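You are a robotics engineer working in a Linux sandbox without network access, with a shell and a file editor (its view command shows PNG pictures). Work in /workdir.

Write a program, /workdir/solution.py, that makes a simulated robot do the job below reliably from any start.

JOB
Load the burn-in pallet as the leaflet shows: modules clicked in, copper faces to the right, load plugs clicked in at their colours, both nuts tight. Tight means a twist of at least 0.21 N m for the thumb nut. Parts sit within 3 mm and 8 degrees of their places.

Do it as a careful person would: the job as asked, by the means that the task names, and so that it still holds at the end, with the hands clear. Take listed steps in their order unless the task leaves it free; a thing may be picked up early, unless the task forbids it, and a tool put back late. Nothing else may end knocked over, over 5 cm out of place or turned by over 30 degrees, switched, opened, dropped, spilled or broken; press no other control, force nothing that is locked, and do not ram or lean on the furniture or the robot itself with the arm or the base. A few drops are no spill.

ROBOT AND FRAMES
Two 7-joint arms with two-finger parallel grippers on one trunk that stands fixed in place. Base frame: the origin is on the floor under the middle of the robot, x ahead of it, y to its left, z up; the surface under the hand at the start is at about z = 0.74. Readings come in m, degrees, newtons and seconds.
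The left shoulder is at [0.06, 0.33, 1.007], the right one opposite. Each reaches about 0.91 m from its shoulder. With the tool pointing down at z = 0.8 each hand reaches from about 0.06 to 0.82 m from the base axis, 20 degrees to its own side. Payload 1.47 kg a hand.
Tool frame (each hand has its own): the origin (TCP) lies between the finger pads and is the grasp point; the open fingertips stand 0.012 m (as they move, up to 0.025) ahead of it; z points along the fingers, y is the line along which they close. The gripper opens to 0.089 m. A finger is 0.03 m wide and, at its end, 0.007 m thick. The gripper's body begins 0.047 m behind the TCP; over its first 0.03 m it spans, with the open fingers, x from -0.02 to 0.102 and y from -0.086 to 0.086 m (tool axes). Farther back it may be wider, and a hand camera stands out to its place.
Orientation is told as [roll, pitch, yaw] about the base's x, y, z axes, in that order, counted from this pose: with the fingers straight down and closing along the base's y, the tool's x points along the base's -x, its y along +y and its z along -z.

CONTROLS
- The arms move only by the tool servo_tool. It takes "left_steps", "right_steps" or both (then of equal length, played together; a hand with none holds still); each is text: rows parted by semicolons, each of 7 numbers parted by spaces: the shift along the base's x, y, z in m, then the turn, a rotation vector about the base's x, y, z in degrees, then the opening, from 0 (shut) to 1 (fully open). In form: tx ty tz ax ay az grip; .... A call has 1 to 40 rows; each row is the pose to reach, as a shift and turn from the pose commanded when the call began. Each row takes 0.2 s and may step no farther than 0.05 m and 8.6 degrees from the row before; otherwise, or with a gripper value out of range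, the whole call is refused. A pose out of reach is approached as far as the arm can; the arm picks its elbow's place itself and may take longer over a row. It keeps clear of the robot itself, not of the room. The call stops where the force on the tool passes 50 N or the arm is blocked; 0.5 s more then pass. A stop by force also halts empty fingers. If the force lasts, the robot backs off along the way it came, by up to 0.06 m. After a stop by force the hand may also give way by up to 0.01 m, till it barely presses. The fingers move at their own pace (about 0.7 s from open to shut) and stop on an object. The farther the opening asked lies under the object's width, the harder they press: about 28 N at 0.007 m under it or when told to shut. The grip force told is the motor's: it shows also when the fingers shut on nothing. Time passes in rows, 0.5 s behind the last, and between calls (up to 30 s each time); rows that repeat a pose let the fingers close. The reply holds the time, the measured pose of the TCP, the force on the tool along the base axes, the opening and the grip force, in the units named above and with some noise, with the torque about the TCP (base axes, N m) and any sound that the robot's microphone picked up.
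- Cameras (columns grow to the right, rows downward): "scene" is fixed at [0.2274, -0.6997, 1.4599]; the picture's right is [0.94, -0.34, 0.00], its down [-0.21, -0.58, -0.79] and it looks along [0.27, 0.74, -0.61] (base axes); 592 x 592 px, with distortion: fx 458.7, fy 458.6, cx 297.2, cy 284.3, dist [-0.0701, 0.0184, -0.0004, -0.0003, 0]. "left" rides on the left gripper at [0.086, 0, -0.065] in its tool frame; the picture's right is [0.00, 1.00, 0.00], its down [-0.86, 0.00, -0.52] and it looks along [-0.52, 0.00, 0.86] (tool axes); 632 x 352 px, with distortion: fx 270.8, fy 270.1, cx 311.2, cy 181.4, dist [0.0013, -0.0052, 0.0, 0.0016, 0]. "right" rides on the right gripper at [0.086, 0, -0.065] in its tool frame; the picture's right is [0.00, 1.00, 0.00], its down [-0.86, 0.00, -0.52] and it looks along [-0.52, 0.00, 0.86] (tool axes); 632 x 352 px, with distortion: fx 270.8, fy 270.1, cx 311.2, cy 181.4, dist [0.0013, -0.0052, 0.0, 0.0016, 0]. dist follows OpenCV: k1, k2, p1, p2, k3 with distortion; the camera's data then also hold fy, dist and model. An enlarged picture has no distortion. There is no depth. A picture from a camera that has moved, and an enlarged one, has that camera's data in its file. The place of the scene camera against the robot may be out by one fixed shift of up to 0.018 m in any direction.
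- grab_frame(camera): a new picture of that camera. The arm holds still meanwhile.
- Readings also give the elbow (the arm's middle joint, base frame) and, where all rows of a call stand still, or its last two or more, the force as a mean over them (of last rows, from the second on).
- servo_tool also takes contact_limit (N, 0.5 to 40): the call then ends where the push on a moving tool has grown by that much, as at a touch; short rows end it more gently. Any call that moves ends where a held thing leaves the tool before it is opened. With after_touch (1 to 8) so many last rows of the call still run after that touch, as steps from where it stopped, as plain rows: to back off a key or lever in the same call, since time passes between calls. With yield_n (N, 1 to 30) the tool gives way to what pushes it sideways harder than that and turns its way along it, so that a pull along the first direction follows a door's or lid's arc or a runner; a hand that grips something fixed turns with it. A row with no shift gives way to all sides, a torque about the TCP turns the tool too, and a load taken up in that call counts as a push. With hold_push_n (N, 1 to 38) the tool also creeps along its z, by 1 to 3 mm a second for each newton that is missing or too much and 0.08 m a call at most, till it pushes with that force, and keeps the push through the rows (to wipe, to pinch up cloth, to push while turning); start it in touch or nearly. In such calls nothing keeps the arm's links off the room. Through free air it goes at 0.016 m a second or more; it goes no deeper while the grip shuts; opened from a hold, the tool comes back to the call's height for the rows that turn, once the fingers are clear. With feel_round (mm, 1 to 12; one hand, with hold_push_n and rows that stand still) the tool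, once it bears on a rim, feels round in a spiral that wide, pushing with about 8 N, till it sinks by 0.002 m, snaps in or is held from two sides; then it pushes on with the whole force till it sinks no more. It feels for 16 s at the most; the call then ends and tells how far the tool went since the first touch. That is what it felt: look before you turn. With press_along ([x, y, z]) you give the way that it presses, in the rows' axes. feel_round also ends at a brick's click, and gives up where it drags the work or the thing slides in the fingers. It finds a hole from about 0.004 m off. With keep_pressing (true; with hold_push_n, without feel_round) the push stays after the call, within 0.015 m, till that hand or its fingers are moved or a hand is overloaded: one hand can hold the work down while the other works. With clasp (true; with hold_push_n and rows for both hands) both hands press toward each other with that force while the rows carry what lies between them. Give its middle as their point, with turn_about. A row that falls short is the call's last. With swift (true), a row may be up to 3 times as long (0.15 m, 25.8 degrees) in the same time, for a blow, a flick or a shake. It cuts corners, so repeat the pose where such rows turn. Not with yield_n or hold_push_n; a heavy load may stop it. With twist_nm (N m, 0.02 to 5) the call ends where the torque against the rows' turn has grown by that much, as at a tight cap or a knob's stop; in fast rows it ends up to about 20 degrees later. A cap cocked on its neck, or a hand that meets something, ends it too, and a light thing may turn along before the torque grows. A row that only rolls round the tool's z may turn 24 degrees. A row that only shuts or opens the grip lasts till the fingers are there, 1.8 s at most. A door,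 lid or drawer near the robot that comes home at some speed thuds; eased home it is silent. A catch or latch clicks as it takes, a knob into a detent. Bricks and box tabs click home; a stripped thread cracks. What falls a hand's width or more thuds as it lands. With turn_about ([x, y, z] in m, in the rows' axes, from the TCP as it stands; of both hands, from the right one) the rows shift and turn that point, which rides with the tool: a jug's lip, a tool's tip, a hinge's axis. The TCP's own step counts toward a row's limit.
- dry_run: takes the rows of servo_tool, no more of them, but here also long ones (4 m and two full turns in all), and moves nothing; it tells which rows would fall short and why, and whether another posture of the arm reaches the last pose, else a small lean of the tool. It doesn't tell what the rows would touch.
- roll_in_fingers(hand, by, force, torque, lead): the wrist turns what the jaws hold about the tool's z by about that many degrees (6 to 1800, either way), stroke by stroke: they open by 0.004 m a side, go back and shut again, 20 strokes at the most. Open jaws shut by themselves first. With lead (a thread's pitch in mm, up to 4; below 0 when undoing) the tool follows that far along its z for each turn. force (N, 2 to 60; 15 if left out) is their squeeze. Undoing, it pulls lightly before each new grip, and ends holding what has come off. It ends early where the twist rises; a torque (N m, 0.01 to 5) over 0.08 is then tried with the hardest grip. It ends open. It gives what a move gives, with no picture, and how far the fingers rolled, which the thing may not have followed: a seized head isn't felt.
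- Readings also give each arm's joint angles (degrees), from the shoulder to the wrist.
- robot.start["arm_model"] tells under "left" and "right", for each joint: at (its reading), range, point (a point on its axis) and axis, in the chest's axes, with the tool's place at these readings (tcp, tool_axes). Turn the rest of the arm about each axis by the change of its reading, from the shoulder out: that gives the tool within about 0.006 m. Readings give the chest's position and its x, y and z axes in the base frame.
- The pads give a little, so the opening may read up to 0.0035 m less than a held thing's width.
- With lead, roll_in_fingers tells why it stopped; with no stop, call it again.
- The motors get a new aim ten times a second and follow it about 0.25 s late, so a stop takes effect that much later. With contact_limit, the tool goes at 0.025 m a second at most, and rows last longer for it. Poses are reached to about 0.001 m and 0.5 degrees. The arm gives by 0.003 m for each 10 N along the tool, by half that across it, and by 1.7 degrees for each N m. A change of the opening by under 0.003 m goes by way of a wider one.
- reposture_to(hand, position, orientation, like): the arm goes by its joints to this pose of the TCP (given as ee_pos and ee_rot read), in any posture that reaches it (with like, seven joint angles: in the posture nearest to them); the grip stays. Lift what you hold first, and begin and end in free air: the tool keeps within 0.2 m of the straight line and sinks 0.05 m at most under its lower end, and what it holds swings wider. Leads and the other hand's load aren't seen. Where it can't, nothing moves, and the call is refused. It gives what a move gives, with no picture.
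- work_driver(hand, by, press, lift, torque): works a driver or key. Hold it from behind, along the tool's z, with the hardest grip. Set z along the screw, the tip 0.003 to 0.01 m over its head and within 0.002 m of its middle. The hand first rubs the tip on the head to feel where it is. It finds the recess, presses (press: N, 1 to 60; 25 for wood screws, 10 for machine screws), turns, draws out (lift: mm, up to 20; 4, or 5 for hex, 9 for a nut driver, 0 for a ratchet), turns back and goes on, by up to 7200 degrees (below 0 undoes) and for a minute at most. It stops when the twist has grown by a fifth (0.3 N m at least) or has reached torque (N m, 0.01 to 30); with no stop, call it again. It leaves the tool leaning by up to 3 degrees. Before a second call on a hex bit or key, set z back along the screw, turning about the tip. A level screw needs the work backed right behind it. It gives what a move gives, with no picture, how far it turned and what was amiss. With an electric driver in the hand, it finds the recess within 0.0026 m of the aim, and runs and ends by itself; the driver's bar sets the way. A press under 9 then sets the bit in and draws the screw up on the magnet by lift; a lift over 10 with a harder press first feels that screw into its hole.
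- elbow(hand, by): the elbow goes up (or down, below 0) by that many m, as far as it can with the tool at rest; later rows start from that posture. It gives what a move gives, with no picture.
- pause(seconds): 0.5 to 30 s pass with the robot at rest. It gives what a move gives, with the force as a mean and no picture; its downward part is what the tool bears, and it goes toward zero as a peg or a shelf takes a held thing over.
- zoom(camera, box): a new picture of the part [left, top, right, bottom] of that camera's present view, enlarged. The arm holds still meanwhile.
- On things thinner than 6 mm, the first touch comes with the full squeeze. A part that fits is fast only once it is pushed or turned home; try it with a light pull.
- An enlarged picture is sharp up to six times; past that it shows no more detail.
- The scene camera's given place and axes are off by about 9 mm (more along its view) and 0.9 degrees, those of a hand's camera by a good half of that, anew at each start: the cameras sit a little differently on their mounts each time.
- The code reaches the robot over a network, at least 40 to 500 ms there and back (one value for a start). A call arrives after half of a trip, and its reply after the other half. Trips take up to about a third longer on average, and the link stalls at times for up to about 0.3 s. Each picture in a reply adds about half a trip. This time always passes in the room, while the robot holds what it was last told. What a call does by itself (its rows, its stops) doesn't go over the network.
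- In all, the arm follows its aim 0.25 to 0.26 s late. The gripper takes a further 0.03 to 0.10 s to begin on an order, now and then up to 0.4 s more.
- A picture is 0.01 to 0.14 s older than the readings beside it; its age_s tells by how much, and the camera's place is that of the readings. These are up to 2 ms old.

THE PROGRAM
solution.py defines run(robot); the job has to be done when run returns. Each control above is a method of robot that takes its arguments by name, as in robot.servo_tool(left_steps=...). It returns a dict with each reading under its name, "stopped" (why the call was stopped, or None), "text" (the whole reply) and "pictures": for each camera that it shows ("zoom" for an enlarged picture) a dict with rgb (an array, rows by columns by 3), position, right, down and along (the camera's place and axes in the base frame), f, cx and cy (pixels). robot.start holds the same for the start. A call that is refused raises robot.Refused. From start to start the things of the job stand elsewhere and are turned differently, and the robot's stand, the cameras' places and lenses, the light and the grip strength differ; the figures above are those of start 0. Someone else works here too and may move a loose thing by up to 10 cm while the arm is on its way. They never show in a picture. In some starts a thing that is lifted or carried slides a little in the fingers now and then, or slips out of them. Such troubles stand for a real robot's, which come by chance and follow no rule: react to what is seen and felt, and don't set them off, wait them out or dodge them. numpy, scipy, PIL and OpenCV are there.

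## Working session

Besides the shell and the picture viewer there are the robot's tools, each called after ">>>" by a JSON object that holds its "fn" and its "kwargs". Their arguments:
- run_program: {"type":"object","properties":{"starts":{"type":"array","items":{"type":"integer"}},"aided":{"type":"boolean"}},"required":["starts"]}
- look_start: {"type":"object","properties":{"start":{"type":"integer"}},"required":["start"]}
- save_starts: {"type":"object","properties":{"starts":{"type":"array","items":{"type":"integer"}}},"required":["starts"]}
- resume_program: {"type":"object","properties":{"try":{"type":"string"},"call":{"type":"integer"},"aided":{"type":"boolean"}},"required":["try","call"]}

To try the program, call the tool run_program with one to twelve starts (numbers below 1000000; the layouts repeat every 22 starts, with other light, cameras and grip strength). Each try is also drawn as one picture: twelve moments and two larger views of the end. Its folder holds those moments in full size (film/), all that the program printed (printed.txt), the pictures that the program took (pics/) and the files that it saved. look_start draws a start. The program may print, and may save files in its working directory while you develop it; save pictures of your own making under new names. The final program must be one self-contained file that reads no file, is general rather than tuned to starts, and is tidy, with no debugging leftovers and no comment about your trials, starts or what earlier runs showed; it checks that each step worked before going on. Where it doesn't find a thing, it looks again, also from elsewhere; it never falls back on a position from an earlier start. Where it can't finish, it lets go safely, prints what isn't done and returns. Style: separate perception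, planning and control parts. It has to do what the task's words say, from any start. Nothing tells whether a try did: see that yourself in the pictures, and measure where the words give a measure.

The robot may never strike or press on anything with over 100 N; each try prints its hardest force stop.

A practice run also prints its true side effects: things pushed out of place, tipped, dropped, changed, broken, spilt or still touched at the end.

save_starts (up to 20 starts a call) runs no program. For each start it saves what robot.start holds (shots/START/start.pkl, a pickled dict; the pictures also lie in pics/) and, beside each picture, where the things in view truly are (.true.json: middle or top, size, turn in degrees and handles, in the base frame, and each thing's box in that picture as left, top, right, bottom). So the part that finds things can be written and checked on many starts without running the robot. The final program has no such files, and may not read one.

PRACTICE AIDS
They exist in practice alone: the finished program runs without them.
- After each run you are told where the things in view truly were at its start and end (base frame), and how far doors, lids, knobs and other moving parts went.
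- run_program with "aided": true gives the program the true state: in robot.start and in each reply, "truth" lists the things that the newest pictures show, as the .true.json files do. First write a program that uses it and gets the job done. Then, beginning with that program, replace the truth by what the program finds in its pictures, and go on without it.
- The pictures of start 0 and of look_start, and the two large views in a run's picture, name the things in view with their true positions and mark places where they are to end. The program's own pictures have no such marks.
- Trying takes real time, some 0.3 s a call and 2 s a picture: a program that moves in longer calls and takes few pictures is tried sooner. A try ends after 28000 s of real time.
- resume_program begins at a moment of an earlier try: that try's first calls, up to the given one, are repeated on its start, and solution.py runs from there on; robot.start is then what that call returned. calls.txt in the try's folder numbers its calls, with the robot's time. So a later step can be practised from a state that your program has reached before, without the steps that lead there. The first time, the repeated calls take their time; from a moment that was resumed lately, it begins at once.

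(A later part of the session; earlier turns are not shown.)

```bash
cd /workdir; cat src/50_arm.py dev/load.py dev/d.py dev/t5.py dev/p2.py dev/survey_run.py
```

```text
# =============================================================================
# Control: one arm
# =============================================================================

FULL_OPENING = 0.089
ROW_SHIFT, ROW_TURN, CALL_ROWS, CALL_TURN = 0.047, 8.2, 40, 160.0
WHOLE_PICTURE = (0, 0, 632, 352)


class Arm:
    """Moves one hand through absolute poses and keeps its latest readings."""

    def __init__(self, robot, hand):
        self.robot, self.hand = robot, hand
        self.reply = robot.start
        self.offsets = [np.zeros(3)]
        self.aim, self.steady_moves = self.reading, 0
        self.opening = FULL_OPENING

    def _read(self, name):
        return self.reply[f"{self.hand}_{name}"]

    @property
    def reading(self):
        return Pose(self._read("ee_pos"), Rotation.from_euler("xyz", self._read("ee_rot"), degrees=True).as_matrix() @ TOOL_DOWN)

    @property
    def offset(self):
        """What to add to the arm's readings so that they agree with its camera's places."""
        return np.median(self.offsets[-15:], axis=0)

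    @property
    def pose(self):
        return self.reading.shifted(self.offset)

    @property
    def target(self):
        """The pose that the arm was last told to hold."""
        return self.aim.shifted(self.offset)

    @property
    def joints(self):
        return np.array(self._read("joint angles"))

    @property
    def width(self):
        return self._read("gripper_width")

    @property
    def force(self):
        return np.array(self.reply.get(f"{self.hand}_mean force") or self._read("force"))

    @property
    def torque(self):
        return np.array(self._read("ft_torque"))

    @property
    def heard_click(self):
        return any(word in str(self.reply.get("heard", "")) for word in ("snap", "click"))

    def _take(self, reply, aim=None):
        """Note a reply. Where the commanded pose is not known, the readings are averaged to find it."""
        self.reply = reply
        distance, angle = aim.gap(self.reading) if aim else (np.inf, np.inf)
        if reply["stopped"] or distance > 0.004 or angle > 1.5:
            self.aim, self.steady_moves = self.reading, 0
            return False
        self.steady_moves = min(self.steady_moves + 1, 6)
        self.aim = aim.toward(self.reading, 1.0 / (self.steady_moves + 1))
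        return True

    def _servo(self, poses, **options):
        grip = np.clip(self.opening / FULL_OPENING, 0.0, 1.0)
        rows = [(*(pose.p - self.aim.p), *rotation_vector(pose.R @ self.aim.R.T), grip) for pose in poses]
        text = "; ".join(" ".join(f"{value:.5f}" for value in row) for row in rows)
        return self.robot.servo_tool(**{f"{self.hand}_steps": text}, **options)

    def follow(self, path, step=ROW_SHIFT, **options):
        """Move through the poses of a path; True if the hand arrived."""
        path = [self.aim] + [pose.shifted(-self.offset) for pose in path]
        rows = evenly_spaced(path, step, ROW_TURN)
        while rows:
            call = list(itertools.takewhile(lambda pose: self.aim.gap(pose)[1] < CALL_TURN, rows[:CALL_ROWS]))
            rows = rows[len(call):]
            if not self._take(self._servo(call, **options), call[-1]):
                return False
        return True

    def move(self, pose, **options):
        return self.follow([pose], **options)

    def touch(self, pose, force, step=0.005):
        """Move slowly toward a pose; True if something was met on the way."""
        return not self.move(pose, step=step, contact_limit=force)

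    def jump(self, pose):
        """Go to a pose by the joints, into the easiest posture."""
        joints, strain = best_postures(self.hand, [pose])
        like = {"like": joints[0].tolist()} if np.isfinite(strain[0]) else {}
        aim = pose.shifted(-self.offset)
        angles = Rotation.from_matrix(aim.R @ TOOL_DOWN).as_euler("xyz", degrees=True)
        self.steady_moves = 6
        reply = self.robot.reposture_to(hand=self.hand, position=aim.p.tolist(), orientation=angles.tolist(), **like)
        return self._take(reply, aim)

    def set_fingers(self, opening):
        self.opening = opening
        self.reply = self._servo([self.aim] * 2)

    def rest(self, seconds=0.5):
        self.reply = self.robot.pause(seconds=seconds)

    def picture(self, box=WHOLE_PICTURE):
        picture = self.robot.zoom(camera=self.hand, box=[int(round(v)) for v in box])["pictures"]["zoom"]
        self.offsets.append(View(picture,None,0).tool.p - self.reading.p)
        return picture
"""Executes the source parts into the importing module (development)."""
import os,glob
os.environ['OPENBLAS_NUM_THREADS']='1'
def load(ns,skip=()):
    for f in sorted(glob.glob('/workdir/src/*.py')):
        if not any(k in f for k in skip): exec(compile(open(f).read(),f,'exec'),ns)
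    ns['np'].set_printoptions(precision=4,suppress=True,linewidth=200)
"""Offline data access (development)."""
import sys,pickle,time; sys.path.insert(0,'/workdir/dev')
from load import load
load(globals())
from sheet import sheet
def data(n):
    S=pickle.load(open('/workdir/data/shots%d.pkl'%n,'rb'));T=pickle.load(open('/workdir/data/truth%d.pkl'%n,'rb'))
    cams={h:Camera() for h in('left','right')}
    return [View(s,cams[s['cam']],.0888) for s in S],T,cams
def draw(view,things,scale=1,covers=()):
    im=cv2.resize(view.rgb,None,fx=scale,fy=scale,interpolation=cv2.INTER_CUBIC)
    for shape,pose in things:
        P=pose(shape.edges_from(pose.inverse()(view.pose.p))[0]);P=P[view.sees(P,covers)]
        for u,v in view.project(P)[0]: cv2.circle(im,(int(((u+.5)*scale-.5)*16),int(((v+.5)*scale-.5)*16)),10,(255,0,255),-1,cv2.LINE_AA,4)
    return im
def calibrated(n):
    V,T,cams=data(n);r,m=pickle.load(open('/workdir/data/cal.pkl','rb'))[n]
    for h in cams: cams[h].mount=Pose(*m[h])
    return V,T,cams,Pose(*r[0]).toward(Pose(*r[1]),.5)
def prepared(n):
    V,T,cams,P=calibrated(n);r,m=pickle.load(open('/workdir/data/cal.pkl','rb'))[n]
    for i,h in enumerate(cams): cams[h].shift=P.p-r[i][0]; balance_white(V[10*i:10*i+6])
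    return V,T,cams,P
KINDS={k.name:k for k in (PALLET,RACK,*PARTS)}
def bench_of(n):
    D=pickle.load(open('/workdir/data/bench%d.pkl'%n,'rb'));th=D['things']
    B=Bench(Pose(*th[0][1:3]),D['sockets']);B.surface,B.leaflets,B.clutter=D['surface'],D['leaflets'],D['clutter']
    for name,p,R,c,h in th[1:]: B.things.append(Thing(KINDS[name],Pose(p,R),c,B.of_kind(RACK)[0] if h else None))
    return B
def crop(view,thing,size=44,scale=3,over=True,label=''):
    u,v=view.project(thing.middle)[0];im=draw(view,[(thing.kind.shape,thing.pose)] if over else [],scale)
    im=cv2.getRectSubPix(im,(2*size*scale,2*size*scale),(float(u*scale),float(v*scale)));cv2.putText(im,label,(3,14),0,.5,(255,255,0),1);return im
from d import *
ims=[]
for n in eval(sys.argv[1]):
    V,T,cams=data(n);S=V[:6]+V[10:16];t0=time.time()
    for i in (0,10): balance_white(V[i:i+6])
    G=guess_pallet(S,ROUGH_FLOOR);r=[]
    for i in (0,10):
        p,s=calibrate(G,V[i+6:i+10],V[i:i+6]);r.append((p,s));G=[p]
    P=r[0][0].toward(r[1][0],.5)
    for (p,s),c in zip(r,cams.values()): c.shift=P.p-p.p
    B=Bench(P,read_labels(P,V));t1=time.time();B.map_surface(S);F=B.search(S);t2=time.time();B.map_clutter(S)
    t=[t for t in T if t['name']=='burn-in pallet'][0]
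    print('layout',n,'%.2f %.2f'%(r[0][1],r[1][1]),round(wrap(P.yaw-t['yaw']),1),[c[0] for c in sorted(B.sockets,key=B.sockets.get)],'missing',[k.name for k in B.missing()],'t %.0f %.0f %.0f'%(t1-t0,t2-t1,time.time()-t2))
    o=[]
    for kind in (RACK,*PARTS):
        ok=[m for m,t in F if t.kind is kind and t in B.things];bad=[m for m,t in F if t.kind is kind and not any(t.overlaps(x) for x in B.things if x.kind is kind)]
        o.append('%s %.2f/%.2f'%(kind.name.split()[-1],min(ok+[1]),max(bad+[0])))
    print('    ',' '.join(o),'racked',[('%.2f'%m) for m,t in B.racked_plugs(S)])
    for t in T:
        d,x=min(((np.linalg.norm((x.middle-t['centre'])[:2]),x) for x in B.things),key=lambda e:e[0])
        if d>.002 or x.kind.name not in t['name'] or x.colour not in t['name'] or (x.kind is MODULE and abs(wrap(x.pose.yaw-t['yaw']))>2): print('     ??',t['name'],t['centre'],t['yaw'],x,x.middle,x.pose.yaw)
    pickle.dump(dict(floor=B.floor,sockets=B.sockets,surface=B.surface,leaflets=B.leaflets,clutter=B.clutter,things=[(x.kind.name,x.pose.p,x.pose.R,x.colour,x.holder is not None) for x in B.things]),open('/workdir/data/bench%d.pkl'%n,'wb'))
from d import *
def next_seats(B,kind,done):
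    f=FITTINGS[kind];xs=[x for x in f.xs if x not in done]
    if kind is PLUG:
        c=[c for c in COLOURS if B.sockets[c] not in done and any(t.colour==c for t in B.loose(PLUG))][0]
        return B.sockets[c],[t for t in B.loose(PLUG) if t.colour==c]
    things=B.loose(kind);m=np.mean([t.middle for t in things],axis=0)
    return max(xs,key=lambda x:np.linalg.norm((B.pallet.pose*f.seat(x)).p-m)),things
tot=0
for n in eval(sys.argv[1]):
    B=bench_of(n);print('layout',n,B.pallet.pose.p,round(B.pallet.pose.yaw));T0=time.time()
    for kind in PARTS:
        done=[];o=[]
        for it in range(12):
            if not B.loose(kind): break
            x,things=next_seats(B,kind,done);t0=time.time();r=plan_next(B,things,x)
            if not r: o.append('FAIL %s'%[t.middle.round(2) for t in things]);B.forget(things[0]);continue
            t,c=r;final=c.use=='fit'
            o.append('%s%s %.1f t%d/%d g%d/%d%s'%('' if final else c.use.upper()+' w%d '%round(c.width*1000),c.hand[0],c.cost,round(tilt_of(c.pick.tool.R))*np.sign(c.pick.tool.R[2,0]+1e-6),round(tilt_of(c.place.tool.R))*np.sign(c.place.tool.R[2,0]+1e-6),round((c.pick.opening-c.width)*500),round((c.place.opening-c.width)*500),' L%d'%c.pick.lean if c.pick.lean else '')+(' %.0fs'%(time.time()-t0) if time.time()-t0>2 else ''))
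            t.pose=c.place.part;t.holder=B.pallet if final else None
            if final: done.append(x)
        print('   ',kind.name.split()[-1],' | '.join(o))
    print('    time %.0f'%(time.time()-T0))
import sys,time,pickle; sys.path.insert(0,'/workdir/dev')
from load import load
load(globals())
def run(robot):
    t0=time.time(); log=open('log.txt','w'); shots=[]; truth={}
    arms={h:Arm(robot,h) for h in ('left','right')}
    def park(h): return Pose((.30,.55 if h=='left' else -.55,1.06),tool_rotation(180+(35 if h=='left' else -35),0))
    def go(a,pose):
        ok=a.follow(swing_path(a.hand,a.target,a.joints[6],pose)); q,s=best_postures(a.hand,[pose])
        print(a.hand,ok,pose.p,a.joints,q[0].round(0),s.round(2),file=log,flush=True)
    def shot(a,name):
        a.rest()
        r=robot.zoom(camera=a.hand,box=list(WHOLE_PICTURE)); p=dict(r['pictures']['zoom']); p.update(cam=a.hand,name=name,reading={k:v for k,v in a.reply.items() if k not in('pictures','text','truth','arm_model')})
        for t in r.get('truth') or []: truth[(t['name'],tuple(t['centre']))]=t
        shots.append(p)
    def survey(h):
        ys=(.47,.17) if h=='left' else (-.42,-.12)
        for x,y in ((.44,ys[0]),(.59,ys[0]),(.74,ys[0]),(.74,ys[1]),(.59,ys[1]),(.44,ys[1])):
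            t={.44:20,.59:31,.74:31}[x]; R=tool_rotation(180,t)
            go(arms[h],Pose(np.array([x+(.03 if t==20 else 0),y,1.08])-R@NOMINAL_CAMERA.p,R)); shot(arms[h],'survey')
    def cal(h):
        P=np.array([t for k,t in truth.items() if k[0]=='burn-in pallet'][0]['centre']); P[2]=.755
        b=bearing(h,P)
        for dy,t,d in ((0,31,.26),(80,5,.27),(0,-10,.25),(-80,5,.27)):
            for k in range(12):
                pose=viewing_pose(P-k*.012*unit((P-SHOULDER[h])*[1,1,0]),d,b+180+dy,t)
                if best_postures(h,[pose])[1][0]<1.5: break
            go(arms[h],pose); shot(arms[h],'cal')
    for h in arms: arms[h].jump(park(h))
    for h in arms:
        survey(h); cal(h); go(arms[h],park(h))
    pickle.dump(shots,open('shots.pkl','wb')); pickle.dump(list(truth.values()),open('truth.pkl','wb'))
    print(t0,time.time(),file=log,flush=True)
```

View /workdir/start0/pics/000_scene.png

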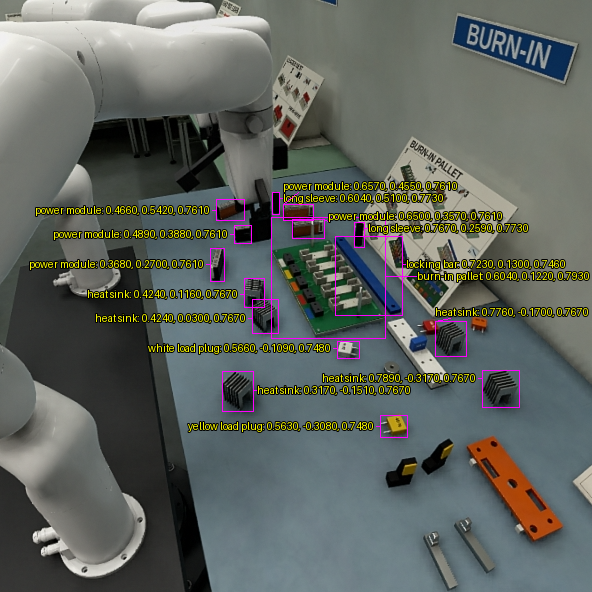

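```bash
cd /workdir; cat dev/xlib.py; ls runs; ls data | head -80
```

```text
"""Exploration helpers (development only)."""
import numpy as np, pickle, time
from scipy.spatial.transform import Rotation as Rot
np.set_printoptions(precision=4, suppress=True, linewidth=200)
R0=np.diag([-1.,1,-1])
def Rx(a): return Rot.from_euler('x',a,degrees=True).as_matrix()
def Ry(a): return Rot.from_euler('y',a,degrees=True).as_matrix()
def Rz(a): return Rot.from_euler('z',a,degrees=True).as_matrix()
def ori(yaw,tilt=0,side=0): return Rz(yaw)@Ry(tilt)@Rx(side)@R0
def rpy(R): return Rot.from_matrix(R@R0).as_euler('xyz',degrees=True)
def from_rpy(e): return Rot.from_euler('xyz',e,degrees=True).as_matrix()@R0
SH={'left':np.array([.06,.33,1.007]),'right':np.array([.06,-.33,1.007])}
E=np.array([.0525,0,.293]);F=np.array([-.0775,0,.3425]);T6=np.array([-.076,0,.2468])
LIM=np.array([[-175,175],[-116,118],[-175,175],[-3,181],[-175,175],[-95,178],[-175,175.]])
def ik(hand,p,R):
    out=[]
    for q7 in np.arange(-170,171,2.):
        R6=R@np.diag([-1,-1,1])@Rz(-q7); d=p-R6@T6-SH[hand]
        c=(d@d-E@E-F@F)/(2*np.linalg.norm(E)*np.linalg.norm(F))
        if abs(c)>1: continue
        q4=22.91+np.degrees(np.arccos(c)); W4=Ry(-q4)@E+F; d6=R6.T@d
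        s=-d6[1]/W4[0]
        if abs(s)>1: continue
        q5=np.arcsin(s)
        q6=np.degrees(np.arctan2(W4[0]*np.cos(q5),W4[2])-np.arctan2(d6[0],d6[2])); q6=(q6+180)%360-180
        q5=np.degrees(q5)
        R3=R6@Ry(-q6)@Rz(-q5)@Ry(-q4)
        a,b,c=Rot.from_matrix(R3).as_euler('ZYZ',degrees=True)
        for q in ([a,b,c],[(a+360)%360-180,-b,(c+360)%360-180]):
            q=np.array(q+[q4,q5,q6,q7])
            if hand=='left': q=q*[-1,1,-1,1,-1,1,-1]
            if np.all(q>LIM[:,0]+3) and np.all(q<LIM[:,1]-3): out.append((abs(q5)+.2*abs(q[2]),q))
    return min(out,key=lambda t:t[0])[1] if out else None
CAMP=np.array([.086,0,-.065]); CAMA=np.array([-.5165,0,.8563])
class X:
    def __init__(s,robot):
        s.r=robot; s.last=robot.start; s.grip={'left':1,'right':1}; s.n=0; s.f=open('log.txt','w'); s.shots=[]
    def log(s,*a): print(*a,file=s.f,flush=True)
    def pose(s,h): return np.array(s.last[h+'_ee_pos']),from_rpy(s.last[h+'_ee_rot'])
    def rep(s,h,tag=''):
        r=s.last; p=np.array(r[h+'_ee_pos'])
        if getattr(s,'frame',None): p=s.frame(p)
        extra=[l[:110] for l in r['text'].split('\n') if not l.startswith(('left_','right_','chest','time_s','left joints','right joints','stops so far'))]
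        s.log('%-14s'%tag,h[0],r['time_s'],np.round(p,4 if not getattr(s,'frame',None) else 1),r[h+'_ee_rot'],'F',r.get(h+'_mean force') or r[h+'_force'],'T',r[h+'_ft_torque'],'w',r[h+'_gripper_width'],r[h+'_grip_force'],extra or '')
    def jump(s,h,p,R):
        q=ik(h,np.array(p),R)
        kw={} if q is None else dict(like=[float(v) for v in q])
        s.last=s.r.reposture_to(hand=h,position=[float(v) for v in p],orientation=[float(v) for v in rpy(R)],**kw); s.rep(h,'jump')
    def rows(s,h,rows,tag='',**kw):
        txt=';'.join(' '.join('%.5f'%v for v in r) for r in rows); s.grip[h]=rows[-1][6]
        s.last=s.r.servo_tool(**{h+'_steps':txt},**kw); s.rep(h,tag); return s.last
    def move(s,h,p=None,R=None,grip=None,step=.045,hold=1,tag='move',**kw):
        p0,Ra=s.pose(h); p=p0 if p is None else np.array(p); R=Ra if R is None else R
        return s.rel(h,p-p0,Rot.from_matrix(R@Ra.T).as_rotvec(degrees=True),grip,step,hold,tag,**kw)
    def rel(s,h,d,rv=(0,0,0),grip=None,step=.045,hold=1,tag='rel',**kw):
        d=np.array(d,float);rv=np.array(rv,float)
        n=max(1,int(np.ceil(max(np.linalg.norm(d)/step,np.linalg.norm(rv)/8.2))))
        g=s.grip[h] if grip is None else grip
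        return s.rows(h,[[*(d*min(1,i/n)),*(rv*min(1,i/n)),g] for i in range(1,n+1+hold)],tag,**kw)
    def fingers(s,h,w): return s.rows(h,[[0,0,0,0,0,0,max(0,min(1,w/.089))]]*2,'grip')
    def view_pose(s,T,d,R): return np.array(T)-d*(R@CAMA)-R@CAMP,R
    def look(s,h,T,d,R,jump=False):
        p,R=s.view_pose(T,d,R)
        (s.jump if jump else s.move)(h,p,R)
        s.last=s.r.pause(seconds=.5)
    def shot(s,cam,name,z=1,c=None):
        if z==1: r=s.r.grab_frame(camera=cam); pic=r['pictures'][cam]
        else:
            W,H=(592,592) if cam=='scene' else (632,352)
            c=c if c is not None else (W/2,H/2)
            x=min(max(c[0],W/2/z),W-W/2/z);y=min(max(c[1],H/2/z),H-H/2/z)
            r=s.r.zoom(camera=cam,box=[int(round(v)) for v in (x-W/2/z,y-H/2/z,x+W/2/z,y+H/2/z)]); pic=r['pictures']['zoom']
        pic=dict(pic); pic['cam']=cam; pic['name']=name; pic['reading']={k:v for k,v in s.last.items() if k not in('pictures','text','truth','arm_model')}; pic['truth']=r.get('truth')
        s.shots.append(pic); pickle.dump(s.shots,open('shots.pkl','wb'))
        return pic
    def shot_at(s,cam,name,z,P):
        if cam=='scene': q=s.r.start['pictures'].get('scene') or s.scene; v=np.array(P)-q['position']; c=(q['cx']+q['f']*(v@q['right'])/(v@q['along']),q['cy']+q['f']*(v@q['down'])/(v@q['along']))
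        else:
            p,R=s.pose(cam); v=R.T@(np.array(P)-p)-CAMP; dn=np.array([-.8563,0,-.5165]); c=(311.2+270.8*v[1]/(v@CAMA),181.4+270.1*(v@dn)/(v@CAMA))
        return s.shot(cam,name,z,c)

class Y(X):
    """Tracks the commanded pose."""
    def __init__(s,robot):
        super().__init__(robot); s.C={h:list(s.pose(h)) for h in ('left','right')}
    def jump(s,h,p,R): super().jump(h,p,R); s.C[h]=[np.array(p,float),R]
    def rows(s,h,rows,tag='',**kw):
        r=super().rows(h,rows,tag,**kw)
        if r['stopped'] or 'hold_push_n' in kw or 'out of reach' in r['text']: s.C[h]=list(s.pose(h))
        else: s.C[h]=[s.C[h][0]+rows[-1][:3],Rot.from_rotvec(rows[-1][3:6],degrees=True).as_matrix()@s.C[h][1]]
        return r
    def move(s,h,p=None,R=None,grip=None,step=.045,hold=0,tag='move',**kw):
        p0,Ra=s.C[h]; p=p0 if p is None else np.array(p); R=Ra if R is None else R
        return s.rel(h,p-p0,Rot.from_matrix(R@Ra.T).as_rotvec(degrees=True),grip,step,hold,tag,**kw)
    def full(s): s.log('    ',[l for l in s.last['text'].split('\n') if not l.startswith(('left_','right_','chest','time_s','left joints','right joints','stops so far'))])
    def down(s,h,dz,lim,tag,step=.005): s.rel(h,[0,0,-dz],step=step,hold=0,contact_limit=lim,tag=tag)
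    def feel(s,h,N,w,n=3,**kw): s.rows(h,[[0,0,0,0,0,0,0]]*n,'feel',hold_push_n=N,feel_round=w,**kw)
    def push(s,h,N,n=10,**kw): s.rows(h,[[0,0,0,0,0,0,0]]*n,'push %d'%N,hold_push_n=N,**kw)
002_start0
003_start0
004_start0
004_start3
005_start22
006_start22
007_start22
008_start22
009_start22
010_start22
011_start1
011_start2
011_start3
011_start4
011_start5
011_start6
012_start0
012_start10
012_start11
012_start12
012_start13
012_start14
012_start15
012_start16
012_start17
012_start7
012_start8
012_start9
013_start18
013_start19
014_start16
014_start4
015_start3
015_start4
bench0.pkl
bench1.pkl
bench10.pkl
bench11.pkl
bench12.pkl
bench13.pkl
bench14.pkl
bench15.pkl
bench16.pkl
bench17.pkl
bench18.pkl
bench19.pkl
bench2.pkl
bench3.pkl
bench4.pkl
bench5.pkl
bench6.pkl
bench7.pkl
bench8.pkl
bench9.pkl
cal.pkl
shots0.pkl
shots1.pkl
shots10.pkl
shots11.pkl
shots12.pkl
shots13.pkl
shots14.pkl
shots15.pkl
shots16.pkl
shots17.pkl
shots18.pkl
shots19.pkl
shots2.pkl
shots3.pkl
shots4.pkl
shots5.pkl
shots6.pkl
shots7.pkl
shots8.pkl
shots9.pkl
truth0.pkl
truth1.pkl
truth10.pkl
truth11.pkl
truth12.pkl
truth13.pkl
truth14.pkl
truth15.pkl
truth16.pkl
truth17.pkl
truth18.pkl
truth19.pkl
truth2.pkl
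truth3.pkl
truth4.pkl
truth5.pkl
truth6.pkl
truth7.pkl
truth8.pkl
truth9.pkl
```

```bash
cd /workdir; for r in runs/0{08,09,10,11,12}*; do echo == $r; ls $r | head; done 2>/dev/null | head -80; cat solution.py
```

```text
== runs/008_start22
calls.txt
film
film.png
log.txt
pics
printed.txt
shots.pkl
solution.py
== runs/009_start22
calls.txt
film
film.png
log.txt
pics
printed.txt
solution.py
== runs/010_start22
calls.txt
film
film.png
log.txt
pics
printed.txt
shots.pkl
solution.py
== runs/011_start1
calls.txt
film
film.png
log.txt
pics
printed.txt
shots.pkl
solution.py
truth.pkl
== runs/011_start2
calls.txt
film
film.png
log.txt
pics
printed.txt
shots.pkl
solution.py
truth.pkl
== runs/011_start3
calls.txt
film
film.png
log.txt
pics
printed.txt
shots.pkl
solution.py
truth.pkl
== runs/011_start4
calls.txt
film
film.png
log.txt
pics
printed.txt
shots.pkl
solution.py
truth.pkl
== runs/011_start5
calls.txt
film
film.png
log.txt
pics
printed.txt
shots.pkl
solution.py
truth.pkl
== runs/011_start6
calls.txt
film
film.png
import sys,time,pickle; sys.path.insert(0,'/workdir/dev')
from load import load
load(globals())
def run(robot):
    log=open('log.txt','w'); rng=np.random.default_rng(1); shots=[]
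    a=Arm(robot,'left'); b=Arm(robot,'right')
    b.jump(Pose((.30,-.55,1.06),tool_rotation(145,0)))
    c=np.array([.55,.33,.98]); a.jump(Pose(c,tool_rotation(180,0))); cmd=c.copy()
    def go(d,n,hold=0,**kw):
        nonlocal cmd
        d=np.array(d,float);rows=[[*(d*min(1,i/n)),0,0,0,1] for i in range(1,n+1+hold)]
        r=robot.servo_tool(left_steps=';'.join(' '.join('%.6f'%v for v in x) for x in rows),**kw); cmd=cmd+d
        return (np.array(r['left_ee_pos'])-cmd)*1e3
    def pause(s): return (np.array(robot.pause(seconds=s)['left_ee_pos'])-cmd)*1e3
    def show(tag,E): print(tag,'rms',np.sqrt((np.array(E)**2).mean()).round(2),' '.join('(%.1f %.1f %.1f)'%tuple(e) for e in E),file=log,flush=True)
    def shake(): go((0,.18,0),4);return go((0,-.18,0),4)
    show('pause',[shake()]+[pause(1) for i in range(8)])
    show('zero2',[shake()]+[go((0,0,0),2) for i in range(10)])
    show('zero10',[shake()]+[go((0,0,0),10) for i in range(8)])
    for step in (.0005,.002,.005,.01,.02):
        show('step %g'%step,[go((0,0,-step*5*(-1)**i),5) for i in range(12)])
    show('cl',[go((0,0,-.01*(-1)**i),5,contact_limit=5) for i in range(12)])
    show('one30 slow',[shake(),go((0,0,-.03),6),go((0,0,.03),6),shake(),go((0,0,-.03),6),go((0,0,.03),6),shake(),go((0,0,-.03),6),go((0,0,.03),6)])
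```

```bash
cd /workdir; cat runs/009_start22/solution.py | head -90; cut -c1-260 runs/009_start22/log.txt | head -90
```

```text
import sys; sys.path.insert(0,'/workdir/dev')
from xlib import *
def run(robot):
    x=X(robot); x.log(time.time())
    x.jump('right',[.4,-.45,1.0],ori(180,0))
    h='left'; C=[np.array([.62,.13,.98]),ori(179,0)]
    x.jump(h,*C); x.rep=lambda *a:None
    def show(tag):
        p,R=x.pose(h); x.log('%-34s'%tag,np.round((p-C[0])*1e3,1),np.round(Rot.from_matrix(R@C[1].T).as_rotvec(degrees=True),1),x.last[h+'_joint angles'])
    def rel(d,rv=(0,0,0),step=.045,hold=1,**kw):
        d=np.array(d)*1e-3
        x.rel(h,d,rv,step=step,hold=hold,**kw); C[0]=C[0]+d; C[1]=Rot.from_rotvec(rv,degrees=True).as_matrix()@C[1]; show('%s %s s%g h%d %s'%((d*1e3).round(1).tolist(),'' if not any(rv) else rv,step*1e3,hold,'C' if kw else ''))
    def still(n): x.rows(h,[[0,0,0,0,0,0,1]]*n); show('still %d'%n)
    show('jump'); still(3)
    for k in range(2):
        rel([0,0,-90]); still(3); rel([0,0,90]); x.last=robot.pause(seconds=1); show('pause')
    rel([0,0,-90],hold=5); rel([0,0,90],hold=5); rel([0,0,-90],hold=0); rel([0,0,90],hold=0)
    rel([0,0,-90],step=.01); rel([0,0,90],step=.01); rel([0,0,-90],step=.004); 
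    for k in range(6): rel([.4,0,0])
    for k in range(6): rel([0,-.4,0])
    for k in range(5): rel([0,0,0],(0,0,.2))
    for d in ([0,0,5],[0,0,-5],[0,0,5],[0,0,-5],[3,0,0],[-3,0,0],[0,3,0],[0,-3,0]): rel(d)
    for k in range(2):
        rel([0,0,20],step=.005,contact_limit=5); rel([0,0,-20],step=.005,contact_limit=5)
    rel([0,0,20],step=.002); rel([0,0,-20],step=.002); rel([0,0,20],step=.001); rel([0,0,-20],step=.001)
    rel([0,250,50],(0,0,40)); rel([0,0,-50]); rel([0,0,50]); rel([0,-250,0],(0,0,-40)); rel([0,0,-50]); rel([0,0,-10],step=.005)
    rel([-200,0,0],(0,0,90)); rel([0,0,-10],step=.005); rel([0,0,10],step=.005); rel([200,0,0],(0,0,-90)); rel([0,0,-10],step=.005)
    x.log(time.time())
1797882962.3048024
jump           r 3.2 [ 0.3998 -0.4498  1.0002] [0.1, 0.2, 179.7] F [0.2, 0.6, 0.4] T [0.01, 0.01, 0.0] w 0.0887 0.0 
jump           l 7.1 [0.6203 0.13   0.9796] [-0.3, 0.0, 179.0] F [0.3, -0.2, 0.0] T [-0.03, 0.03, 0.02] w 0.0886 0.2 
jump                               [ 0.3  0.  -0.4] [ 0.3 -0.  -0. ] [22.9, 24.5, -4.1, 82.4, 1.5, 73.2, 17.7]
still 3                            [ 0.2 -0.2  0.1] [ 0.3 -0.  -0.1] [22.9, 24.4, -4.1, 82.5, 1.5, 73.2, 17.7]
[0.0, 0.0, -90.0]  s45 h1          [ 0.9  0.3 -1. ] [ 0.   0.2 -0.1] [22.5, 28.3, -3.6, 91.8, 2.1, 60.1, 17.2]
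still 3                            [ 0.9  0.3 -0.9] [ 0.   0.1 -0.1] [22.5, 28.2, -3.6, 91.9, 2.1, 60.0, 17.2]
[0.0, 0.0, 90.0]  s45 h1           [ 1.4  0.8 -0.3] [-0.1  0.  -0.1] [22.2, 24.6, -3.6, 82.3, 1.6, 73.2, 17.5]
pause                              [ 1.3  0.8 -0.9] [ 0.   0.1 -0.1] [22.2, 24.6, -3.6, 82.3, 1.6, 73.2, 17.5]
[0.0, 0.0, -90.0]  s45 h1          [1.2 1.3 0.2] [ 0.   0.2 -0.1] [22.1, 28.1, -3.2, 91.8, 1.8, 60.3, 17.3]
still 3                            [1.3 1.3 0.6] [ 0.   0.1 -0.1] [22.1, 28.1, -3.2, 91.8, 1.8, 60.3, 17.3]
[0.0, 0.0, 90.0]  s45 h1           [0.6 0.9 1.6] [-0.1  0.1 -0.1] [21.9, 24.4, -3.1, 82.2, 1.4, 73.5, 17.6]
pause                              [0.5 0.9 1.2] [ 0.   0.1 -0.1] [21.9, 24.5, -3.1, 82.2, 1.4, 73.5, 17.6]
[0.0, 0.0, -90.0]  s45 h5          [-0.7 -1.3  0.5] [ 0.   0.1 -0.1] [21.9, 27.9, -2.7, 92.0, 1.5, 60.1, 17.7]
[0.0, 0.0, 90.0]  s45 h5           [-1.4  0.   0.9] [ 0.   0.1 -0.1] [21.7, 24.1, -2.6, 82.7, 1.2, 73.2, 17.9]
[0.0, 0.0, -90.0]  s45 h0          [-1.6  0.2 -0.3] [ 0.   0.2 -0.1] [21.5, 27.7, -2.3, 92.4, 1.3, 60.0, 17.8]
[0.0, 0.0, 90.0]  s45 h0           [-0.5 -1.4  1.4] [-0.1  0.  -0. ] [21.4, 24.3, -2.1, 82.4, 1.0, 73.3, 18.1]
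[0.0, 0.0, -90.0]  s10 h1          [-0.8  0.8  0. ] [ 0.   0.1 -0.1] [21.1, 27.8, -1.9, 92.3, 1.1, 60.0, 17.8]
[0.0, 0.0, 90.0]  s10 h1           [-0.8  0.5  0.2] [ 0.   0.1 -0.1] [21.0, 24.2, -1.8, 82.8, 0.8, 73.1, 18.1]
[0.0, 0.0, -90.0]  s4 h1           [0.3 0.2 0.7] [ 0.   0.1 -0.1] [20.8, 28.0, -1.5, 91.9, 0.9, 60.2, 18.0]
[0.4, 0.0, 0.0]  s45 h1            [0.  0.2 0.8] [ 0.   0.1 -0.1] [20.8, 28.0, -1.5, 91.9, 0.9, 60.2, 18.0]
[0.4, 0.0, 0.0]  s45 h1            [0.5 0.7 0.9] [ 0.   0.1 -0.1] [20.8, 28.1, -1.5, 91.7, 0.9, 60.3, 17.9]
[0.4, 0.0, 0.0]  s45 h1            [0.1 0.7 1. ] [ 0.   0.1 -0.1] [20.8, 28.1, -1.5, 91.7, 0.9, 60.3, 17.9]
[0.4, 0.0, 0.0]  s45 h1            [0.4 0.3 0.7] [ 0.   0.1 -0.1] [20.8, 28.3, -1.5, 91.5, 0.9, 60.4, 17.9]
[0.4, 0.0, 0.0]  s45 h1            [-0.1  0.3  0.5] [ 0.   0.1 -0.1] [20.8, 28.3, -1.5, 91.5, 0.9, 60.4, 17.9]
[0.4, 0.0, 0.0]  s45 h1            [ 0.  -0.8 -0.5] [ 0.   0.1 -0.1] [20.8, 28.5, -1.5, 91.3, 0.9, 60.3, 18.0]
[0.0, -0.4, 0.0]  s45 h1           [ 0.3 -0.2  0.9] [ 0.   0.1 -0.1] [20.8, 28.4, -1.5, 91.2, 0.9, 60.4, 18.0]
[0.0, -0.4, 0.0]  s45 h1           [0.2 0.2 0.6] [ 0.   0.1 -0.1] [20.8, 28.4, -1.5, 91.2, 0.9, 60.4, 18.0]
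[0.0, -0.4, 0.0]  s45 h1           [ 0.5 -0.3  0.5] [ 0.   0.1 -0.1] [20.9, 28.6, -1.5, 91.0, 0.9, 60.5, 18.1]
[0.0, -0.4, 0.0]  s45 h1           [0.5 0.2 0.6] [ 0.   0.1 -0.1] [20.9, 28.6, -1.5, 91.0, 0.9, 60.5, 18.1]
[0.0, -0.4, 0.0]  s45 h1           [0.5 0.6 0.5] [ 0.   0.1 -0.1] [20.9, 28.6, -1.5, 91.0, 0.9, 60.5, 18.1]
[0.0, -0.4, 0.0]  s45 h1           [ 0.  -0.7 -0.5] [ 0.   0.1 -0.1] [21.0, 28.6, -1.5, 91.1, 0.9, 60.4, 18.2]
[0.0, 0.0, 0.0] (0, 0, 0.2) s45 h1  [ 0.1 -0.6 -0.3] [ 0.   0.1 -0.3] [21.0, 28.6, -1.5, 91.1, 0.9, 60.4, 18.2]
[0.0, 0.0, 0.0] (0, 0, 0.2) s45 h1  [ 0.1 -0.4  0.7] [0.  0.1 0. ] [21.1, 28.6, -1.5, 91.0, 0.9, 60.5, 18.7]
[0.0, 0.0, 0.0] (0, 0, 0.2) s45 h1  [ 0.1 -0.3  0.5] [ 0.   0.1 -0.2] [21.0, 28.6, -1.5, 91.0, 0.9, 60.5, 18.7]
[0.0, 0.0, 0.0] (0, 0, 0.2) s45 h1  [ 0.1 -0.3  0.6] [0.  0.1 0.1] [21.1, 28.6, -1.6, 91.0, 1.0, 60.5, 19.1]
[0.0, 0.0, 0.0] (0, 0, 0.2) s45 h1  [ 0.1 -0.3  0.6] [ 0.   0.1 -0.1] [21.1, 28.6, -1.6, 91.0, 1.0, 60.5, 19.1]
[0.0, 0.0, 5.0]  s45 h1            [ 0.7 -0.5  0.4] [ 0.   0.1 -0.1] [21.1, 28.4, -1.6, 90.5, 1.0, 61.2, 19.2]
[0.0, 0.0, -5.0]  s45 h1           [0.5 0.2 0.7] [ 0.   0.2 -0. ] [21.0, 28.6, -1.6, 90.9, 1.0, 60.6, 19.1]
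[0.0, 0.0, 5.0]  s45 h1            [0.3 0.1 0.2] [-0.1  0.1 -0.1] [21.0, 28.3, -1.6, 90.7, 1.0, 61.1, 19.1]
[0.0, 0.0, -5.0]  s45 h1           [-0.8  0.1 -0.5] [ 0.   0.2 -0.1] [21.1, 28.5, -1.6, 91.3, 1.0, 60.4, 19.1]
[3.0, 0.0, 0.0]  s45 h1            [ 0.2 -0.4  0.3] [ 0.   0.1 -0. ] [21.0, 29.2, -1.6, 90.2, 1.0, 60.8, 19.1]
[-3.0, 0.0, 0.0]  s45 h1           [-0.5 -0.7 -0.8] [ 0.   0.1 -0.1] [21.1, 28.6, -1.6, 91.2, 1.0, 60.3, 19.2]
[0.0, 3.0, 0.0]  s45 h1            [ 0.  -1.1 -0.7] [ 0.   0.1 -0. ] [20.9, 28.5, -1.6, 91.4, 1.0, 60.3, 18.9]
[0.0, -3.0, 0.0]  s45 h1           [ 0.1 -0.4 -0.8] [ 0.   0.1 -0.1] [21.1, 28.7, -1.6, 91.1, 1.0, 60.3, 19.2]
[0.0, 0.0, 20.0]  s5 h1 C          [-0.2  0.3  0.6] [ 0.   0.1 -0.1] [21.0, 27.4, -1.6, 89.5, 0.9, 63.2, 19.1]
[0.0, 0.0, -20.0]  s5 h1 C         [-1.  -0.2  0. ] [ 0.   0.2 -0.1] [21.0, 28.4, -1.5, 91.3, 0.9, 60.4, 19.2]
[0.0, 0.0, 20.0]  s5 h1 C          [-0.7 -0.4  0.7] [ 0.   0.1 -0.1] [21.0, 27.3, -1.5, 89.6, 0.8, 63.2, 19.3]
[0.0, 0.0, -20.0]  s5 h1 C         [-0.6  0.2  0. ] [ 0.   0.1 -0.1] [20.9, 28.5, -1.4, 91.3, 0.9, 60.3, 19.2]
[0.0, 0.0, 20.0]  s2 h1            [-0.4 -0.2  0.1] [ 0.   0.1 -0.1] [20.9, 27.4, -1.4, 89.5, 0.8, 63.2, 19.2]
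[0.0, 0.0, -20.0]  s2 h1           [-0.6  0.8  0.4] [ 0.   0.1 -0.1] [20.8, 28.5, -1.4, 91.2, 0.8, 60.4, 19.1]
[0.0, 0.0, 20.0]  s1 h1            [-0.4 -0.1  0.3] [ 0.   0.1 -0.1] [20.9, 27.4, -1.3, 89.5, 0.8, 63.2, 19.3]
[0.0, 0.0, -20.0]  s1 h1           [-0.4  0.4  0.3] [ 0.   0.1 -0.1] [20.8, 28.5, -1.3, 91.2, 0.8, 60.4, 19.2]
[0.0, 250.0, 50.0] (0, 0, 40) s45 h1  [-0.1 -1.7 -1. ] [-0.1 -0.2  0.1] [7.1, 19.6, -13.8, 96.9, 5.2, 63.9, 31.9]
[0.0, 0.0, -50.0]  s45 h1          [-0.4 -1.1 -1.5] [-0.1 -0.2  0.1] [6.8, 22.5, -13.3, 101.4, 6.2, 56.6, 31.2]
[0.0, 0.0, 50.0]  s45 h1           [ 1.4 -1.1 -0.2] [-0.1 -0.2  0.1] [6.9, 19.8, -13.6, 96.5, 5.2, 64.1, 31.9]
[0.0, -250.0, 0.0] (0, 0, -40) s45 h1  [ 1.3 -0.2 -1.5] [ 0.2 -0.2  0.1] [20.1, 26.3, -0.3, 86.5, -0.1, 67.1, 19.9]
[0.0, 0.0, -50.0]  s45 h1          [-0.6  0.5 -0.7] [ 0.2 -0.1  0.1] [20.0, 28.3, -0.2, 91.6, -0.1, 60.0, 20.0]
[0.0, 0.0, -10.0]  s5 h1           [-0.1  0.4 -0.7] [ 0.2 -0.1  0.1] [21.7, 29.1, -2.3, 92.2, 1.0, 58.7, 19.3]
[-200.0, 0.0, 0.0] (0, 0, 90) s45 h1  [0.  0.6 0.7] [-0.2  0.1 -0.1] [35.6, -3.5, -6.5, 136.2, -0.3, 47.3, 119.2]
[0.0, 0.0, -10.0]  s5 h1           [-0.1  0.2 -0.4] [-0.2  0.1 -0.1] [35.5, -2.3, -6.4, 136.9, -0.1, 45.4, 119.0]
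[0.0, 0.0, 10.0]  s5 h1            [0.9 0.3 0.4] [-0.2  0.1 -0.1] [35.4, -3.4, -6.4, 136.0, -0.2, 47.3, 119.1]
[200.0, 0.0, 0.0] (0, 0, -90) s45 h1  [ 0.4 -1.1 -0.5] [-0.2 -0.   0.1] [20.6, 29.2, -1.0, 91.9, 0.8, 58.8, 19.4]
[0.0, 0.0, -10.0]  s5 h1           [ 0.2 -0.8 -0.8] [-0.2 -0.   0.1] [20.6, 29.9, -1.0, 92.7, 0.8, 57.4, 19.4]
1797883063.3528657
```

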